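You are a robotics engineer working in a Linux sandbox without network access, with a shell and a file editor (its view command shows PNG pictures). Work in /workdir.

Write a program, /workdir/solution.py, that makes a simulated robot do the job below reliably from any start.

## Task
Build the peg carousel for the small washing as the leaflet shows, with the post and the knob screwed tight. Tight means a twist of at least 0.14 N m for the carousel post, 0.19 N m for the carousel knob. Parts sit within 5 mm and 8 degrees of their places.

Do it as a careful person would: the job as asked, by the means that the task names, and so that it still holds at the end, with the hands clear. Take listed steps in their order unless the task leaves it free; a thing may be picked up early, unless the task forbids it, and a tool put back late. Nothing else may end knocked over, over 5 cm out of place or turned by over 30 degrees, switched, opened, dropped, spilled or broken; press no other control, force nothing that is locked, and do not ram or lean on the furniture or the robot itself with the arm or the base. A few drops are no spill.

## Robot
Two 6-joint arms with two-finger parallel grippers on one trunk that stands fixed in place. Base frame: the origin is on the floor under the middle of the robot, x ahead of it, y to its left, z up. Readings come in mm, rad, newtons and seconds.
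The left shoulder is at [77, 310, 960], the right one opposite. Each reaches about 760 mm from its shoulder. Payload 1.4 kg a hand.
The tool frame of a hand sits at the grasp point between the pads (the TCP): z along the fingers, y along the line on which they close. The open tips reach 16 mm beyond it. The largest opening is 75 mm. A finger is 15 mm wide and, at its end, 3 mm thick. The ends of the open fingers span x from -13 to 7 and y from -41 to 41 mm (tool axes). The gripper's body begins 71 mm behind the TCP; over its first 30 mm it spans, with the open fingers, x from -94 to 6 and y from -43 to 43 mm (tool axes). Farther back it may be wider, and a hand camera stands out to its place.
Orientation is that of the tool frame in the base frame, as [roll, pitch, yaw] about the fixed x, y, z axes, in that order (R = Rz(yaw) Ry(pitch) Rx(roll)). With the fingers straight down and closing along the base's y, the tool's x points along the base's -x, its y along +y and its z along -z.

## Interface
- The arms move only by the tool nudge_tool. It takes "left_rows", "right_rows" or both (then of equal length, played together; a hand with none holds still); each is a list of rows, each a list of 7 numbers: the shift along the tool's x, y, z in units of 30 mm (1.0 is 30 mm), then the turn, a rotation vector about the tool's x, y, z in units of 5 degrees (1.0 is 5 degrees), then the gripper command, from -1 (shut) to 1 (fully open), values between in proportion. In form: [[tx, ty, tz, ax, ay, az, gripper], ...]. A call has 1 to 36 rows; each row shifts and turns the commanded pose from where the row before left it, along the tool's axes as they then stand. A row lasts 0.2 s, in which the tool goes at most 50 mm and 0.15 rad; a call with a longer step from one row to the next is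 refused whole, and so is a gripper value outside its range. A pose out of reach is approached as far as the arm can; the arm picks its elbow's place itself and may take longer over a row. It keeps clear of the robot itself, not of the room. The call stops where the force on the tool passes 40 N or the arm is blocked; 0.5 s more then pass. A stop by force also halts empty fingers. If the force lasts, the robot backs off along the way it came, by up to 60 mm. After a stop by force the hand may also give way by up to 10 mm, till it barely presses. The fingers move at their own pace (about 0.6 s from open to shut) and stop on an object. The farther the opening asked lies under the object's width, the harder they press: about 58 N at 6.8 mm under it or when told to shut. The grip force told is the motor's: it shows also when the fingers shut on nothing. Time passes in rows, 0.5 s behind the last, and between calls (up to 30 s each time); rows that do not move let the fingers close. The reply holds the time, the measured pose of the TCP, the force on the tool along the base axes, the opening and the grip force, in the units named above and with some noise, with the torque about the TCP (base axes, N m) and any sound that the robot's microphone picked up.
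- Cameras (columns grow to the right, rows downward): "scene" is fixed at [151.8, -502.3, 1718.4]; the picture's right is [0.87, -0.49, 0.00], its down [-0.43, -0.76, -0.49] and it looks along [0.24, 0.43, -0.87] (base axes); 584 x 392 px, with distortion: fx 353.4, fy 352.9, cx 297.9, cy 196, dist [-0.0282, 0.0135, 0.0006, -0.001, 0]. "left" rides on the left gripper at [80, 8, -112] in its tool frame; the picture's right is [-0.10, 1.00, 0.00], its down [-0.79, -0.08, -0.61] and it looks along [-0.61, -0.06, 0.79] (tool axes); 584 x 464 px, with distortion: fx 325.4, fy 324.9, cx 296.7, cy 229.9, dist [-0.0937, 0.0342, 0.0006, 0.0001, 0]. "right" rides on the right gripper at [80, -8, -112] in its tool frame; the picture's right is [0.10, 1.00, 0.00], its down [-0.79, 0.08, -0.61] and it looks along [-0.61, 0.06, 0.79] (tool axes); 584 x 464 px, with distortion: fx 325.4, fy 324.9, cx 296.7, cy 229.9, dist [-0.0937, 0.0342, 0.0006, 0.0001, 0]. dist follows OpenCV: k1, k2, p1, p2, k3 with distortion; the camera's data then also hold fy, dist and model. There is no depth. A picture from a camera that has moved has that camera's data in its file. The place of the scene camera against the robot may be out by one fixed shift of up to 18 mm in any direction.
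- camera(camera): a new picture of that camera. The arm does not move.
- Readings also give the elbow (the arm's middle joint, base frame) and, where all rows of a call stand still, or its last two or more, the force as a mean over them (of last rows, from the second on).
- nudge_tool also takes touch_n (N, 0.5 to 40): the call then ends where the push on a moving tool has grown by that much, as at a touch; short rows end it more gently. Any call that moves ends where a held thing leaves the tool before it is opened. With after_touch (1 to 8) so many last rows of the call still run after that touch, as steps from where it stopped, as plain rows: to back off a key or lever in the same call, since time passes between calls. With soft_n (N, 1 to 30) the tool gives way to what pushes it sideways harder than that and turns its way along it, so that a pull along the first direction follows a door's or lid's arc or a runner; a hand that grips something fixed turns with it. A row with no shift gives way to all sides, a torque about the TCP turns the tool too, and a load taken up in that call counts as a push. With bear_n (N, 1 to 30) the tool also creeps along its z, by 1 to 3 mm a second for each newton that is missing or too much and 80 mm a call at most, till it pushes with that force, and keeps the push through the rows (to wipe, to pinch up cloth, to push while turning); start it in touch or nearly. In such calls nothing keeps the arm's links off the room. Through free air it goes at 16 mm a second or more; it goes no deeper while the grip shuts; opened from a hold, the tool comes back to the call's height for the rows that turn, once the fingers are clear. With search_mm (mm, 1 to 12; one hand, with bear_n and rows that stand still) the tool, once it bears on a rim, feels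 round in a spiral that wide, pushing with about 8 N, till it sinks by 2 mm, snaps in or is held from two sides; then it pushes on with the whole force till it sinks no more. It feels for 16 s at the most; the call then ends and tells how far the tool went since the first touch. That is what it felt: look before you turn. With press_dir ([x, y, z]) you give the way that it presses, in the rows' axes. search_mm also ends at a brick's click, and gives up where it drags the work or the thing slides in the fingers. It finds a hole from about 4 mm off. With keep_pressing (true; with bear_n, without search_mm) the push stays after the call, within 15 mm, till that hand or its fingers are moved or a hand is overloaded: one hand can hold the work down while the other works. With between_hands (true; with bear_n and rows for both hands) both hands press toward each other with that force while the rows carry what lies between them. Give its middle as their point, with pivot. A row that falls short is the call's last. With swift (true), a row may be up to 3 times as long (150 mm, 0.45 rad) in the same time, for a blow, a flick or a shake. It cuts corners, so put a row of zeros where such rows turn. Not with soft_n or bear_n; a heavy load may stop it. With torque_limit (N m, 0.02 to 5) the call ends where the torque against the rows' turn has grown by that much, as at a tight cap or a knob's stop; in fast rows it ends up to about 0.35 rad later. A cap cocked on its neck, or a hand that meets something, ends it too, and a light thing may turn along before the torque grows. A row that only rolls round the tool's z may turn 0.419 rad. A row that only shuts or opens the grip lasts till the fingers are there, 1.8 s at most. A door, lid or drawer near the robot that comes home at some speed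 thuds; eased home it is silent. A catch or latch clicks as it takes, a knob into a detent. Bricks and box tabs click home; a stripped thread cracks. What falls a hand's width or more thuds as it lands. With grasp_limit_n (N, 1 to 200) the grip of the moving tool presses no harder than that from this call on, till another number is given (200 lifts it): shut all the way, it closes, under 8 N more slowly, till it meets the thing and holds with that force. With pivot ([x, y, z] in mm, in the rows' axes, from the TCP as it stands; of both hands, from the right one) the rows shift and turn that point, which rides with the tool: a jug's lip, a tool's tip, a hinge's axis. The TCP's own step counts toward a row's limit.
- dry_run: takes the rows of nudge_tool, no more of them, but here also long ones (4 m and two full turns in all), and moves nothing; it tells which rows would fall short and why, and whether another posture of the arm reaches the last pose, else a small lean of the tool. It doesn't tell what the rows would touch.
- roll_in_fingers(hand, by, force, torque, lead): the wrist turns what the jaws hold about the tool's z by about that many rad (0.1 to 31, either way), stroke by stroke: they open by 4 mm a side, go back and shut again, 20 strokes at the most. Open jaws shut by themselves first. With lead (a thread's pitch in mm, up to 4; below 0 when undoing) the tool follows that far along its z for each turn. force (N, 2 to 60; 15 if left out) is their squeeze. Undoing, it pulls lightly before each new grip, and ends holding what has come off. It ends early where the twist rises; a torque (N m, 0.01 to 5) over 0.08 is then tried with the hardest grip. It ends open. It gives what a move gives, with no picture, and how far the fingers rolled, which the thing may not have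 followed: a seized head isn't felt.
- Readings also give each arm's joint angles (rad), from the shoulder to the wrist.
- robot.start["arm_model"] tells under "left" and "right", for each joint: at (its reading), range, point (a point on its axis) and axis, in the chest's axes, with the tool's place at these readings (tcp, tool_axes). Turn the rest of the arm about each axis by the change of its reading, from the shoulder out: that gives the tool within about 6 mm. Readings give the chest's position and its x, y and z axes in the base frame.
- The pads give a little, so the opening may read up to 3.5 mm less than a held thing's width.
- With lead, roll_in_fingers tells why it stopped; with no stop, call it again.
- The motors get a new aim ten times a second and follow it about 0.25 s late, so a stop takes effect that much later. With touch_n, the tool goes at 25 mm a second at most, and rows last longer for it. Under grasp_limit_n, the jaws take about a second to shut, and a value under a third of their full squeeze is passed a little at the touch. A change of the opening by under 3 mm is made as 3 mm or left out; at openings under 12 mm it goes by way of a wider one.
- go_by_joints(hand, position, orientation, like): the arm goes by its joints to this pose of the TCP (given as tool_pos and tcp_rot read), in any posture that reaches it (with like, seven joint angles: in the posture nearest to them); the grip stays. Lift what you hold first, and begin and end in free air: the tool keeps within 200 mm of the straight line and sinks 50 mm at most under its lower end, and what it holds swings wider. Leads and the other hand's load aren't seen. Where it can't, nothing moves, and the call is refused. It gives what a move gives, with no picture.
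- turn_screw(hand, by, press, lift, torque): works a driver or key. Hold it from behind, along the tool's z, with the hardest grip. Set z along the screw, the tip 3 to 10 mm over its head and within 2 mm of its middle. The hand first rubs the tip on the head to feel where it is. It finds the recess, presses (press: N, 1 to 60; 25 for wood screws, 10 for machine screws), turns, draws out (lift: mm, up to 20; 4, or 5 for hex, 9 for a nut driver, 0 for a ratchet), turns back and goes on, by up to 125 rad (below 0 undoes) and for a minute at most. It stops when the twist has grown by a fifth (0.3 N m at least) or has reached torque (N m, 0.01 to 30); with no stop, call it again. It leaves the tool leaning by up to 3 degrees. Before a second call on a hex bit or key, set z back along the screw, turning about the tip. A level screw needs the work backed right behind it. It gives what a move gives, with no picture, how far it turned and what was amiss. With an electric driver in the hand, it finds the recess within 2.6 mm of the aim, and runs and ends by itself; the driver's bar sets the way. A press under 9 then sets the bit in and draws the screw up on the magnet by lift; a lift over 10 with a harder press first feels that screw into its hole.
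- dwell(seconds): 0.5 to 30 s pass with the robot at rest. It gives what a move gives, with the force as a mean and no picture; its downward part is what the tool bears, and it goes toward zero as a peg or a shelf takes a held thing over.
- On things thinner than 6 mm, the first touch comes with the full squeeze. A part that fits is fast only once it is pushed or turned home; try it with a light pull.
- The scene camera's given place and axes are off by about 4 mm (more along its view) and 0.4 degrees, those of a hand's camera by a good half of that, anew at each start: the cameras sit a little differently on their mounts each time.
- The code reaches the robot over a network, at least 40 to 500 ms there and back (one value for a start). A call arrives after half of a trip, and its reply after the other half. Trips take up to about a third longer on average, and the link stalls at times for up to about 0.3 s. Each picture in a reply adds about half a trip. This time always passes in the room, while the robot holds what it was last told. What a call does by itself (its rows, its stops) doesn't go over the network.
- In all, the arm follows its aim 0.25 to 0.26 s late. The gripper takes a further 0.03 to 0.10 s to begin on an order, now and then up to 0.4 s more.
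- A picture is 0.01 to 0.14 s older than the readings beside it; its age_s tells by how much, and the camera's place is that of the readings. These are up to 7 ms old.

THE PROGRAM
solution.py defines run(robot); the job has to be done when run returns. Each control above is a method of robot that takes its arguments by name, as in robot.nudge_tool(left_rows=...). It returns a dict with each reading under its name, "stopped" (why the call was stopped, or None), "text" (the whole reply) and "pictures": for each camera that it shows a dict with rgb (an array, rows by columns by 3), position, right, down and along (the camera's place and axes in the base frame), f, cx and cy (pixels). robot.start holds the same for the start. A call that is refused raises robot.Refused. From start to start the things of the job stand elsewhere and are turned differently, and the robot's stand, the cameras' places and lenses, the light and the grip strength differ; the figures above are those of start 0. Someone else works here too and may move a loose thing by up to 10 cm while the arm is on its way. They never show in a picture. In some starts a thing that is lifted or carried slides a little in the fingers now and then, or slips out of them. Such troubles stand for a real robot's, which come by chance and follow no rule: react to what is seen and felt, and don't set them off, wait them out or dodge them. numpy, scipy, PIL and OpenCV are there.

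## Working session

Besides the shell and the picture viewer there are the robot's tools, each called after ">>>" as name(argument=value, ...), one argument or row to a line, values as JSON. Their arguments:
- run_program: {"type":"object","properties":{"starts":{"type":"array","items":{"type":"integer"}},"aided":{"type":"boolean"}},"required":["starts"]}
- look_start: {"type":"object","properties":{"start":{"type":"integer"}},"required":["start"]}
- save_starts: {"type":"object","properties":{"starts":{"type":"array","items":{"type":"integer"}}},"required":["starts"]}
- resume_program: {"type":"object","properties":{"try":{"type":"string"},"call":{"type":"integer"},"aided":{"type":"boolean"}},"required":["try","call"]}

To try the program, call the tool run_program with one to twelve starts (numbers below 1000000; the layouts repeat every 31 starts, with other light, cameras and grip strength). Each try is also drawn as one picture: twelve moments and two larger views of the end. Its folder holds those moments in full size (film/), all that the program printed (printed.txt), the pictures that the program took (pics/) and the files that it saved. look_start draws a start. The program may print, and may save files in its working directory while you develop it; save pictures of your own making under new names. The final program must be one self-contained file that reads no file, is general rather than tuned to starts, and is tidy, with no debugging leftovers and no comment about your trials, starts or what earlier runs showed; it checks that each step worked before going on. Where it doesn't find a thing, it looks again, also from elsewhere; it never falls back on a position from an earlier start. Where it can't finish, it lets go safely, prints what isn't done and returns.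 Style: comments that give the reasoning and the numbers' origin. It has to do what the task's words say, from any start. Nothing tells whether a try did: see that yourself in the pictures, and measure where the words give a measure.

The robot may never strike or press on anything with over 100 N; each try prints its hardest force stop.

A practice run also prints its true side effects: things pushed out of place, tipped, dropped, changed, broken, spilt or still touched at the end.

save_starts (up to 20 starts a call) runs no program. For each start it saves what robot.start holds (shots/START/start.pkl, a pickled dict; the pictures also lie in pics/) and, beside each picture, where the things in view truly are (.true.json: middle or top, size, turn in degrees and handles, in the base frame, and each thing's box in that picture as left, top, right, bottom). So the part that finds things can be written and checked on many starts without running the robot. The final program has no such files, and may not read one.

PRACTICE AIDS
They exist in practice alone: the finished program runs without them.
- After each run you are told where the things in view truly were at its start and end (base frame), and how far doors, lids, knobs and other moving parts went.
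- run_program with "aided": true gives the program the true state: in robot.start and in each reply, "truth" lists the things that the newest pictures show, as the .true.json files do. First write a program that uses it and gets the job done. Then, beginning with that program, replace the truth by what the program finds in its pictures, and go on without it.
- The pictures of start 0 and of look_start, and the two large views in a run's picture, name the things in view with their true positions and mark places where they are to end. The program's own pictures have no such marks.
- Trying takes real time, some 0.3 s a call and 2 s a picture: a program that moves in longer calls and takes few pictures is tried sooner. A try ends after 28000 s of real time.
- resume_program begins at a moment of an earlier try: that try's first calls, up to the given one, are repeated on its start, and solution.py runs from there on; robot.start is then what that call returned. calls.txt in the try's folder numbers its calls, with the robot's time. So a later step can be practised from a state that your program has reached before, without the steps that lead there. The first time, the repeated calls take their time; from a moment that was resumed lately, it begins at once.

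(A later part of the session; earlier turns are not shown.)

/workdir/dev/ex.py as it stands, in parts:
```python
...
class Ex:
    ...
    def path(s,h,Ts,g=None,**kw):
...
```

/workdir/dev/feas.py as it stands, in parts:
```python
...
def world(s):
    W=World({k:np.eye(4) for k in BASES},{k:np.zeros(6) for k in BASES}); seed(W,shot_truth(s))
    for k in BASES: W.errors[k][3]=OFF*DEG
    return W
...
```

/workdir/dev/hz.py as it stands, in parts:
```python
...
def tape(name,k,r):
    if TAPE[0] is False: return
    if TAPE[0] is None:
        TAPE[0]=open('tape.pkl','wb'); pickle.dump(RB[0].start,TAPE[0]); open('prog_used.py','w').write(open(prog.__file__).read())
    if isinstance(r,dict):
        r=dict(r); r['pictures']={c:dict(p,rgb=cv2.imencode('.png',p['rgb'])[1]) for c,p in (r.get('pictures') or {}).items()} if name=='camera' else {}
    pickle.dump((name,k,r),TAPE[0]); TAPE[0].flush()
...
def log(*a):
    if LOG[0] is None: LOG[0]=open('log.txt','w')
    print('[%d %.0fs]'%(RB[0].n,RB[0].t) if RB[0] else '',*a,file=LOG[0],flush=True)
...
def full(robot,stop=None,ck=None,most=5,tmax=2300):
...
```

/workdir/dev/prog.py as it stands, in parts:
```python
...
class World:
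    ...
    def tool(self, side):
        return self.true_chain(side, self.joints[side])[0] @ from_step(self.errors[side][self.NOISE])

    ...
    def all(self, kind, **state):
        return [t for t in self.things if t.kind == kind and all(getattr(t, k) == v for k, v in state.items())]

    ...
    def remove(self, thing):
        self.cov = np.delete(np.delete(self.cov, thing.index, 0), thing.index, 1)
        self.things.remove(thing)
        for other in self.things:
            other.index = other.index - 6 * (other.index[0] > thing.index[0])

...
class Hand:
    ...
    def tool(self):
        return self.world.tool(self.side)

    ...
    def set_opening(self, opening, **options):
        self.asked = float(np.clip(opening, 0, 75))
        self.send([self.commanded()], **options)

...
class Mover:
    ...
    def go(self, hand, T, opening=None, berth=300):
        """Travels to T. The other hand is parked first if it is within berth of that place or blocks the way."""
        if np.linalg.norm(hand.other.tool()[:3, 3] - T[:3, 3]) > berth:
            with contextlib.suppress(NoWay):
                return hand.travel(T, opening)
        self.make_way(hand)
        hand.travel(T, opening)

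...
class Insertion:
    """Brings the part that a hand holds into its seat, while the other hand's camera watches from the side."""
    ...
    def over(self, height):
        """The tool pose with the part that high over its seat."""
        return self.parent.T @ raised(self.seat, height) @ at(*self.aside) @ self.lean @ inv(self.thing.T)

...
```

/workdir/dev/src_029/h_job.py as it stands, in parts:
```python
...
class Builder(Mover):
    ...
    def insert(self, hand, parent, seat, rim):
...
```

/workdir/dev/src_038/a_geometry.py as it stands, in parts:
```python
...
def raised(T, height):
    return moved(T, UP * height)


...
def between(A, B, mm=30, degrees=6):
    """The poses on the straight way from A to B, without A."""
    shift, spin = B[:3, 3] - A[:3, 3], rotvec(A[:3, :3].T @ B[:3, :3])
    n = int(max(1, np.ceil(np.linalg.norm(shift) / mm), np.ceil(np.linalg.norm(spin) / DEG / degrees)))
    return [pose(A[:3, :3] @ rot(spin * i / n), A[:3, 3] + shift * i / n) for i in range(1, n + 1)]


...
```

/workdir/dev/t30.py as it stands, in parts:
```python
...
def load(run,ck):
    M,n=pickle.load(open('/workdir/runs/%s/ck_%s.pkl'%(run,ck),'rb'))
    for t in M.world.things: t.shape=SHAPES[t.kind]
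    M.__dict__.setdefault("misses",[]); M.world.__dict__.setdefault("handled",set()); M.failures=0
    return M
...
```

>>> run_program(
  starts=[114,117,118,119],
)

```text
start 114: the program ran to its end; ended at 1655 s after 1071 calls; force stops 0; side effects: none; picture: runs/038_start114/film.png
truly, at the start (base frame, mm): carousel foot middle [450.0, 335.0, 771.0], turned 19.0 degrees; drip dish middle [539.0, 34.0, 772.0], turned -91.0 degrees; carousel hub middle [340.0, -71.0, 785.0], turned -91.0 degrees; carousel arm middle [307.0, 594.0, 778.0], turned -89.0 degrees; hanging peg middle [318.0, 93.0, 793.0], turned -91.0 degrees; carousel arm middle [351.0, 595.0, 778.0], turned -89.0 degrees; hanging peg middle [317.0, 31.0, 793.0], turned -91.0 degrees; carousel arm middle [395.0, 596.0, 778.0], turned -89.0 degrees; hanging peg middle [380.0, 92.0, 793.0], turned -91.0 degrees; carousel arm middle [439.0, 597.0, 778.0], turned -89.0 degrees; hanging peg middle [379.0, 30.0, 793.0], turned -91.0 degrees; carousel arm middle [483.0, 598.0, 778.0], turned -89.0 degrees; hanging peg middle [442.0, 91.0, 793.0], turned -91.0 degrees; carousel arm middle [527.0, 599.0, 778.0], turned -89.0 degrees; hanging peg middle [441.0, 29.0, 793.0], turned -91.0 degrees; clamp disc middle [455.0, -72.0, 768.0], turned -91.0 degrees
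truly, at the end (base frame, mm): carousel foot middle [389.0, 334.0, 771.0], turned 13.0 degrees; drip dish middle [389.0, 334.0, 786.0], turned -63.0 degrees; carousel hub middle [389.0, 334.0, 953.0], turned 138.0 degrees; carousel arm middle [471.0, 360.0, 950.0], turned 18.0 degrees; hanging peg middle [255.0, 292.0, 949.0], turned 20.0 degrees; carousel arm middle [452.0, 277.0, 950.0], turned -42.0 degrees; hanging peg middle [491.0, 241.0, 949.0], turned -42.0 degrees; carousel arm middle [407.0, 419.0, 950.0], turned 78.0 degrees; hanging peg middle [286.0, 428.0, 949.0], turned -43.0 degrees; carousel arm middle [371.0, 250.0, 950.0], turned -101.0 degrees; hanging peg middle [360.0, 198.0, 949.0], turned -102.0 degrees; carousel arm middle [325.0, 393.0, 950.0], turned 137.0 degrees; hanging peg middle [418.0, 471.0, 949.0], turned -102.0 degrees; carousel arm middle [306.0, 308.0, 950.0], turned -162.0 degrees; hanging peg middle [522.0, 375.0, 949.0], turned 18.0 degrees; clamp disc middle [388.0, 335.0, 974.0], turned -41.0 degrees
tightening the post: the arm fell short of a pose
The post is tight at 0.41 N m.
The knob is tight at 0.30 N m.
The carousel is built.

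start 117: the program ran to its end; ended at 1541 s after 1044 calls; force stops 0; side effects: none; picture: runs/038_start117/film.png
truly, at the start (base frame, mm): carousel foot middle [534.0, 205.0, 771.0], turned -145.0 degrees; drip dish middle [584.0, -61.0, 772.0], turned -84.0 degrees; carousel hub middle [399.0, -189.0, 785.0], turned -84.0 degrees; carousel arm middle [349.0, 505.0, 778.0], turned -95.0 degrees; hanging peg middle [358.0, -29.0, 793.0], turned -84.0 degrees; carousel arm middle [393.0, 501.0, 778.0], turned -95.0 degrees; hanging peg middle [364.0, -91.0, 793.0], turned -84.0 degrees; carousel arm middle [437.0, 497.0, 778.0], turned -95.0 degrees; hanging peg middle [419.0, -23.0, 793.0], turned -84.0 degrees; carousel arm middle [481.0, 493.0, 778.0], turned -95.0 degrees; hanging peg middle [426.0, -84.0, 793.0], turned -84.0 degrees; carousel arm middle [525.0, 490.0, 778.0], turned -95.0 degrees; hanging peg middle [481.0, -16.0, 793.0], turned -84.0 degrees; carousel arm middle [568.0, 486.0, 778.0], turned -95.0 degrees; hanging peg middle [487.0, -78.0, 793.0], turned -84.0 degrees; clamp disc middle [514.0, -177.0, 768.0], turned -84.0 degrees
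truly, at the end (base frame, mm): carousel foot middle [384.0, 238.0, 771.0], turned -163.0 degrees; drip dish middle [385.0, 238.0, 786.0], turned -132.0 degrees; carousel hub middle [384.0, 238.0, 953.0], turned 107.0 degrees; carousel arm middle [469.0, 220.0, 950.0], turned -13.0 degrees; hanging peg middle [248.0, 268.0, 948.0], turned -12.0 degrees; carousel arm middle [412.0, 156.0, 950.0], turned -71.0 degrees; hanging peg middle [521.0, 208.0, 948.0], turned -14.0 degrees; carousel arm middle [326.0, 174.0, 950.0], turned -132.0 degrees; hanging peg middle [343.0, 372.0, 948.0], turned -73.0 degrees; carousel arm middle [444.0, 302.0, 949.0], turned 47.0 degrees; hanging peg middle [292.0, 135.0, 948.0], turned -131.0 degrees; carousel arm middle [300.0, 257.0, 950.0], turned 168.0 degrees; hanging peg middle [428.0, 107.0, 948.0], turned -71.0 degrees; carousel arm middle [359.0, 321.0, 950.0], turned 107.0 degrees; hanging peg middle [480.0, 340.0, 947.0], turned 45.0 degrees; clamp disc middle [385.0, 238.0, 975.0], turned -163.0 degrees
The post is tight at 0.40 N m.
tightening the knob: the carousel isn't where it was
The knob is tight at 0.31 N m.
The carousel is built.

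start 118: the program ran to its end; ended at 1566 s after 1118 calls; force stops 0; side effects: none; picture: runs/038_start118/film.png
truly, at the start (base frame, mm): carousel foot middle [485.0, 182.0, 771.0], turned -64.0 degrees; drip dish middle [566.0, -51.0, 772.0], turned -89.0 degrees; carousel hub middle [370.0, -162.0, 785.0], turned -89.0 degrees; carousel arm middle [355.0, 491.0, 778.0], turned -88.0 degrees; hanging peg middle [343.0, 1.0, 793.0], turned -89.0 degrees; carousel arm middle [399.0, 493.0, 778.0], turned -88.0 degrees; hanging peg middle [344.0, -61.0, 793.0], turned -89.0 degrees; carousel arm middle [443.0, 494.0, 778.0], turned -88.0 degrees; hanging peg middle [405.0, 2.0, 793.0], turned -89.0 degrees; carousel arm middle [487.0, 495.0, 778.0], turned -88.0 degrees; hanging peg middle [406.0, -60.0, 793.0], turned -89.0 degrees; carousel arm middle [531.0, 497.0, 778.0], turned -88.0 degrees; hanging peg middle [467.0, 3.0, 793.0], turned -89.0 degrees; carousel arm middle [575.0, 498.0, 778.0], turned -88.0 degrees; hanging peg middle [468.0, -59.0, 793.0], turned -89.0 degrees; clamp disc middle [485.0, -160.0, 768.0], turned -89.0 degrees
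truly, at the end (base frame, mm): carousel foot middle [386.0, 229.0, 771.0], turned -60.0 degrees; drip dish middle [387.0, 228.0, 786.0], turned -102.0 degrees; carousel hub middle [387.0, 228.0, 953.0], turned 124.0 degrees; carousel arm middle [473.0, 234.0, 949.0], turned 4.0 degrees; hanging peg middle [447.0, 353.0, 947.0], turned 63.0 degrees; carousel arm middle [435.0, 157.0, 950.0], turned -56.0 degrees; hanging peg middle [465.0, 113.0, 948.0], turned -56.0 degrees; carousel arm middle [348.0, 151.0, 950.0], turned -116.0 degrees; hanging peg middle [306.0, 342.0, 947.0], turned -55.0 degrees; carousel arm middle [424.0, 306.0, 949.0], turned 64.0 degrees; hanging peg middle [248.0, 218.0, 948.0], turned 4.0 degrees; carousel arm middle [337.0, 299.0, 949.0], turned 125.0 degrees; hanging peg middle [326.0, 104.0, 948.0], turned -115.0 degrees; carousel arm middle [300.0, 222.0, 950.0], turned -176.0 degrees; hanging peg middle [525.0, 236.0, 947.0], turned 4.0 degrees; clamp disc middle [387.0, 229.0, 975.0], turned -80.0 degrees
The post is tight at 0.36 N m.
The knob is tight at 0.27 N m.
The carousel is built.

start 119: the program ran to its end; ended at 1652 s after 1080 calls; force stops 0; side effects: none; picture: runs/038_start119/film.png
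truly, at the start (base frame, mm): carousel foot middle [481.0, 223.0, 771.0], turned 149.0 degrees; drip dish middle [535.0, -11.0, 772.0], turned -92.0 degrees; carousel hub middle [334.0, -112.0, 785.0], turned -92.0 degrees; carousel arm middle [306.0, 552.0, 778.0], turned -81.0 degrees; hanging peg middle [315.0, 51.0, 793.0], turned -92.0 degrees; carousel arm middle [349.0, 559.0, 778.0], turned -81.0 degrees; hanging peg middle [312.0, -11.0, 793.0], turned -92.0 degrees; carousel arm middle [393.0, 566.0, 778.0], turned -81.0 degrees; hanging peg middle [377.0, 49.0, 793.0], turned -92.0 degrees; carousel arm middle [436.0, 573.0, 778.0], turned -81.0 degrees; hanging peg middle [374.0, -13.0, 793.0], turned -92.0 degrees; carousel arm middle [480.0, 580.0, 778.0], turned -81.0 degrees; hanging peg middle [439.0, 47.0, 793.0], turned -92.0 degrees; carousel arm middle [523.0, 587.0, 778.0], turned -81.0 degrees; hanging peg middle [419.0, -2.0, 793.0], turned -127.0 degrees; clamp disc middle [449.0, -116.0, 768.0], turned -92.0 degrees
truly, at the end (base frame, mm): carousel foot middle [404.0, 312.0, 771.0], turned 136.0 degrees; drip dish middle [404.0, 312.0, 786.0], turned -78.0 degrees; carousel hub middle [404.0, 312.0, 953.0], turned 135.0 degrees; carousel arm middle [487.0, 336.0, 950.0], turned 16.0 degrees; hanging peg middle [368.0, 177.0, 948.0], turned -104.0 degrees; carousel arm middle [465.0, 251.0, 950.0], turned -45.0 degrees; hanging peg middle [270.0, 274.0, 948.0], turned 17.0 degrees; carousel arm middle [426.0, 396.0, 950.0], turned 75.0 degrees; hanging peg middle [538.0, 350.0, 947.0], turned 16.0 degrees; carousel arm middle [381.0, 229.0, 950.0], turned -105.0 degrees; hanging peg middle [503.0, 215.0, 948.0], turned -45.0 degrees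; carousel arm middle [342.0, 373.0, 950.0], turned 136.0 degrees; hanging peg middle [304.0, 410.0, 948.0], turned -44.0 degrees; carousel arm middle [320.0, 289.0, 950.0], turned -164.0 degrees; hanging peg middle [439.0, 446.0, 948.0], turned -104.0 degrees; clamp disc middle [403.0, 312.0, 975.0], turned -64.0 degrees
placing the foot: the foot isn't where it was
The post is tight at 0.39 N m.
The knob is tight at 0.28 N m.
The carousel is built.
```

View /workdir/runs/038_start114/film.png

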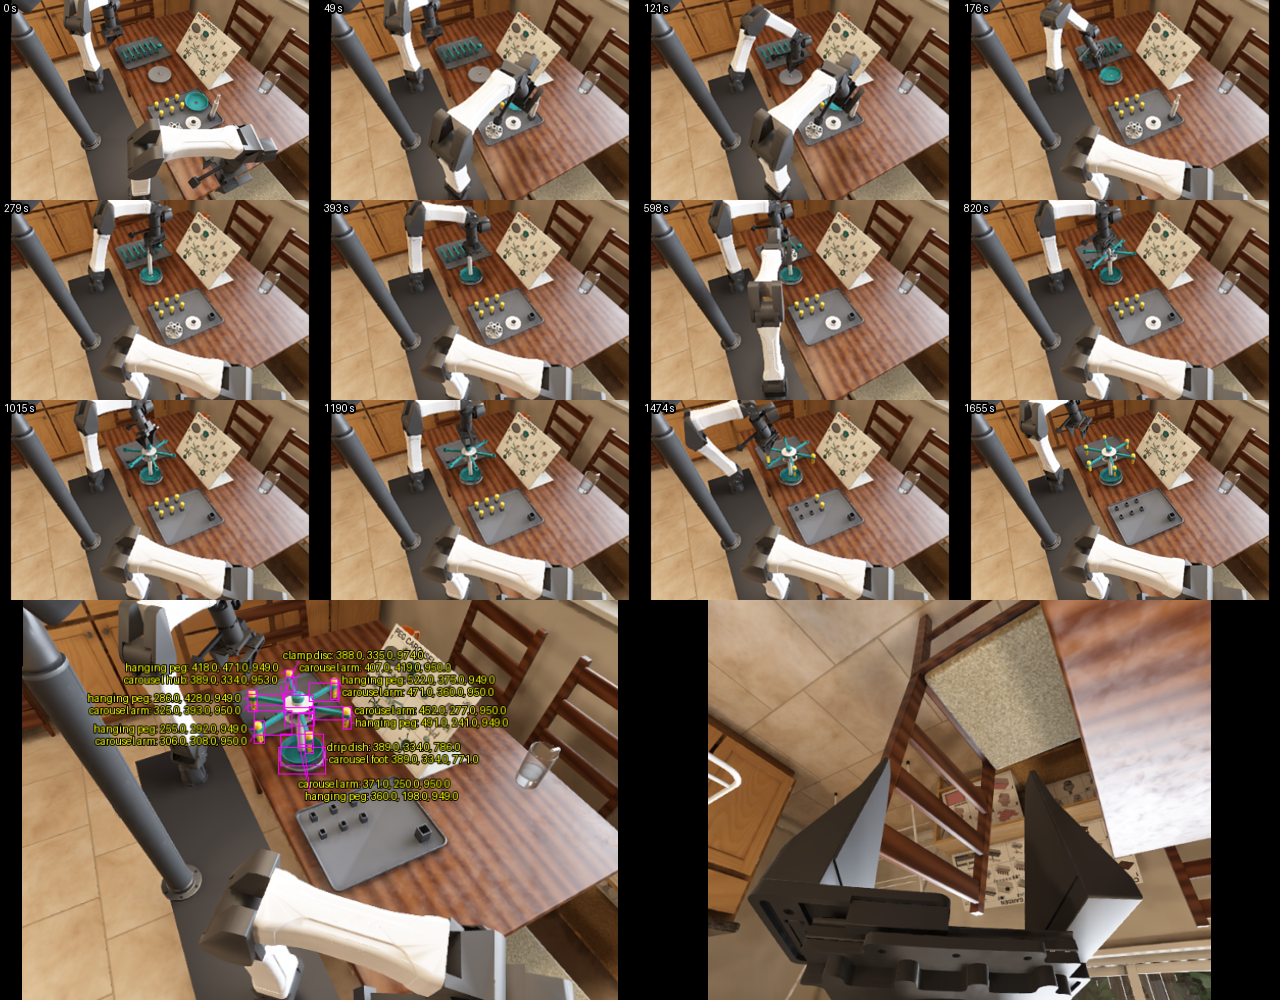

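```bash
ls /workdir/runs/038_start114 /workdir/runs/038_start114/film
```

```text
/workdir/runs/038_start114:
calls.txt
film
film.png
pics
printed.txt
solution.py

/workdir/runs/038_start114/film:
00_0s.png
01_49s.png
02_121s.png
03_176s.png
04_279s.png
05_393s.png
06_598s.png
07_820s.png
08_1015s.png
09_1190s.png
10_1474s.png
11_1655s.png
```

```bash
cd /workdir/runs; ls -d 03[2-7]_* | wc -l; grep -h "TROUBLE" 03[2-7]_*/log.txt | sed 's/^\[[^]]*\] //' | grep -v "len(TROUBLES" | sort | uniq -c | sort -rn; grep -H "slipped" 0*/log.txt | cut -c1-120
```

```text
38
     23 TROUBLE the arm doesn't go in
     22 TROUBLE no post is to be found where a hand can take it
     17 TROUBLE the peg doesn't go in
     16 TROUBLE the arm isn't where it was
     14 TROUBLE the post can't be lined up
      8 TROUBLE the arm can't be lined up
      7 TROUBLE the knob doesn't get tight
      7 TROUBLE the hub doesn't go in
      7 TROUBLE the arm sits so in the fingers that it can't be brought in
      5 TROUBLE the dish isn't where it was
      5 TROUBLE the carousel isn't where it was
      4 TROUBLE the peg or its place can't be made out
      4 TROUBLE the dish can't be lined up
      4 TROUBLE no knob is to be found where a hand can take it
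      3 TROUBLE the hand met something
      3 TROUBLE no peg is to be found where a hand can take it
      3 TROUBLE no dish is to be found where a hand can take it
      2 TROUBLE there is no room for the hand
      2 TROUBLE there is no clear way for the hand
      2 TROUBLE the post sits so in the fingers that it can't be brought in
      2 TROUBLE the post has come off
      2 TROUBLE the peg slipped out of the fingers
      2 TROUBLE the peg sits turned in the fingers
      2 TROUBLE the hub can't be lined up
      2 TROUBLE the foot isn't where it was
      2 TROUBLE the arm fell short of a pose
      1 TROUBLE the post doesn't go in
      1 TROUBLE the peg sits so in the fingers that it can't be brought in
      1 TROUBLE the peg isn't where it was
      1 TROUBLE the peg has come off
      1 TROUBLE the peg can't be lined up
      1 TROUBLE the dish or its place can't be made out
      1 TROUBLE the dish doesn't go in
      1 TROUBLE the disc sits so in the fingers that it can't be brought in
      1 TROUBLE the disc can't be lined up
      1 TROUBLE no place for the arm comes within reach
032_start9/log.txt:[1902 2948s] TROUBLE the peg slipped out of the fingers
036_start23/log.txt:[930 1387s] TROUBLE the peg slipped out of the fingers
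```

```bash
cd /workdir/dev; cat >> hz.py <<'EOF'

def layout_of(robot):
    import glob
    here=[t['centre'] for t in robot.start['truth'] if t['name']=='drip dish']
    best=[]
    for s in range(31):
        for f in glob.glob('/workdir/shots/%d/pics/*.true.json'%s):
            j=json.load(open(f)); j=j if isinstance(j,list) else j.get('things',j)
            best+=[(np.linalg.norm(np.subtract(t['centre'],h)),s) for t in j if t['name']=='drip dish' for h in here]
    return min(best)[1] if best and min(best)[0]<1.5 else None
def dropping(robot,table):
    """test of the recovery: lets the nth part of a kind fall after that share of its way"""
    lay=layout_of(robot); todo=list(table.get(lay,())); print('layout',lay,todo); carry=Insertion.carry_in
    def carry_in(s):
        key=(s.thing.kind,len(s.world.all(s.thing.kind,fitted=True))+1)
        for d in [d for d in todo if d[:2]==key][:1]:
            todo.remove(d); h=s.hand; a,b=h.tool(),s.over(s.drop)
            for extra in (0,30,60):
                try:
                    P=between(a,b,5,1); T=raised(P[int(d[2]*(len(P)-1))],extra)
                    if d[2]: s.mover.go(h,T)
                    break
                except NoWay: pass
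            log('FORCED DROP',d,h.tool()[:3,3].round()); h.set_opening(40); h.set_opening(0)
        return carry(s)
    Insertion.carry_in=carry_in
EOF
python3 - <<'EOF'
import sys; sys.path.insert(0,'/workdir/dev')
from hz import *
import glob
class R: pass
for s in (14,15,30,10):
    r=R(); r.start=pickle.load(open('/workdir/runs/037_start%d/tape.pkl'%s,'rb')); print(s,layout_of(r))
EOF
cat > /workdir/solution.py <<'EOF'
import sys; sys.path.insert(0,'/workdir/dev')
from hz import *
def run(robot):
    dropping(robot,{27:[('peg',2,0.3)],14:[('peg',1,0)],15:[('peg',3,0.6)],8:[('arm',2,0.3),('peg',5,0.15)]})
    full(robot,most=7,tmax=2900)
EOF
sed -n '/^def between/,/^def /p' src/a_geometry.py
```

```text
14 14
15 15
30 30
10 10
def between(A, B, mm=30, degrees=6):
    """The poses on the straight way from A to B, without A."""
    shift, spin = B[:3, 3] - A[:3, 3], rotvec(A[:3, :3].T @ B[:3, :3])
    n = int(max(1, np.ceil(np.linalg.norm(shift) / mm), np.ceil(np.linalg.norm(spin) / DEG / degrees)))
    return [pose(A[:3, :3] @ rot(spin * i / n), A[:3, 3] + shift * i / n) for i in range(1, n + 1)]


# -------------------------------------------------------------------------------- kinematics
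# The lengths and ranges are those of robot.start["arm_model"], the same for both arms. The joints
# are counted here as heading, shoulder, elbow, wrist pitch, wrist yaw and roll, in rad.

BASES = {"left": np.array([60.0, 300, 960]), "right": np.array([60.0, -300, 960])}
SHOULDER_OUT, UPPER_ARM, FOREARM, WRIST_LINK, ELBOW_ZERO = 20.0, 264.0, 252.24, 74.0, 0.2401
WRIST_TO_TCP = np.array([44.0, 0, 166.3])
JOINT_LOW = np.array([-2.5, -1.52, 0.49, -1.52, -1.52, -2.04])  # the elbow is not driven straighter than 0.49
JOINT_HIGH = np.array([2.5, 2.04, 3.03, 1.52, 1.52, 2.04])
# The hand cameras in their tool frames, as the robot's description gives them.
MOUNTS = {side: turn(z=angle) @ at(79.9, 0, -112) @ turn(y=-37.75) @ turn(z=90) for side, angle in (("left", 5.6), ("right", -5.6))}


def joints_for(side, T):
```

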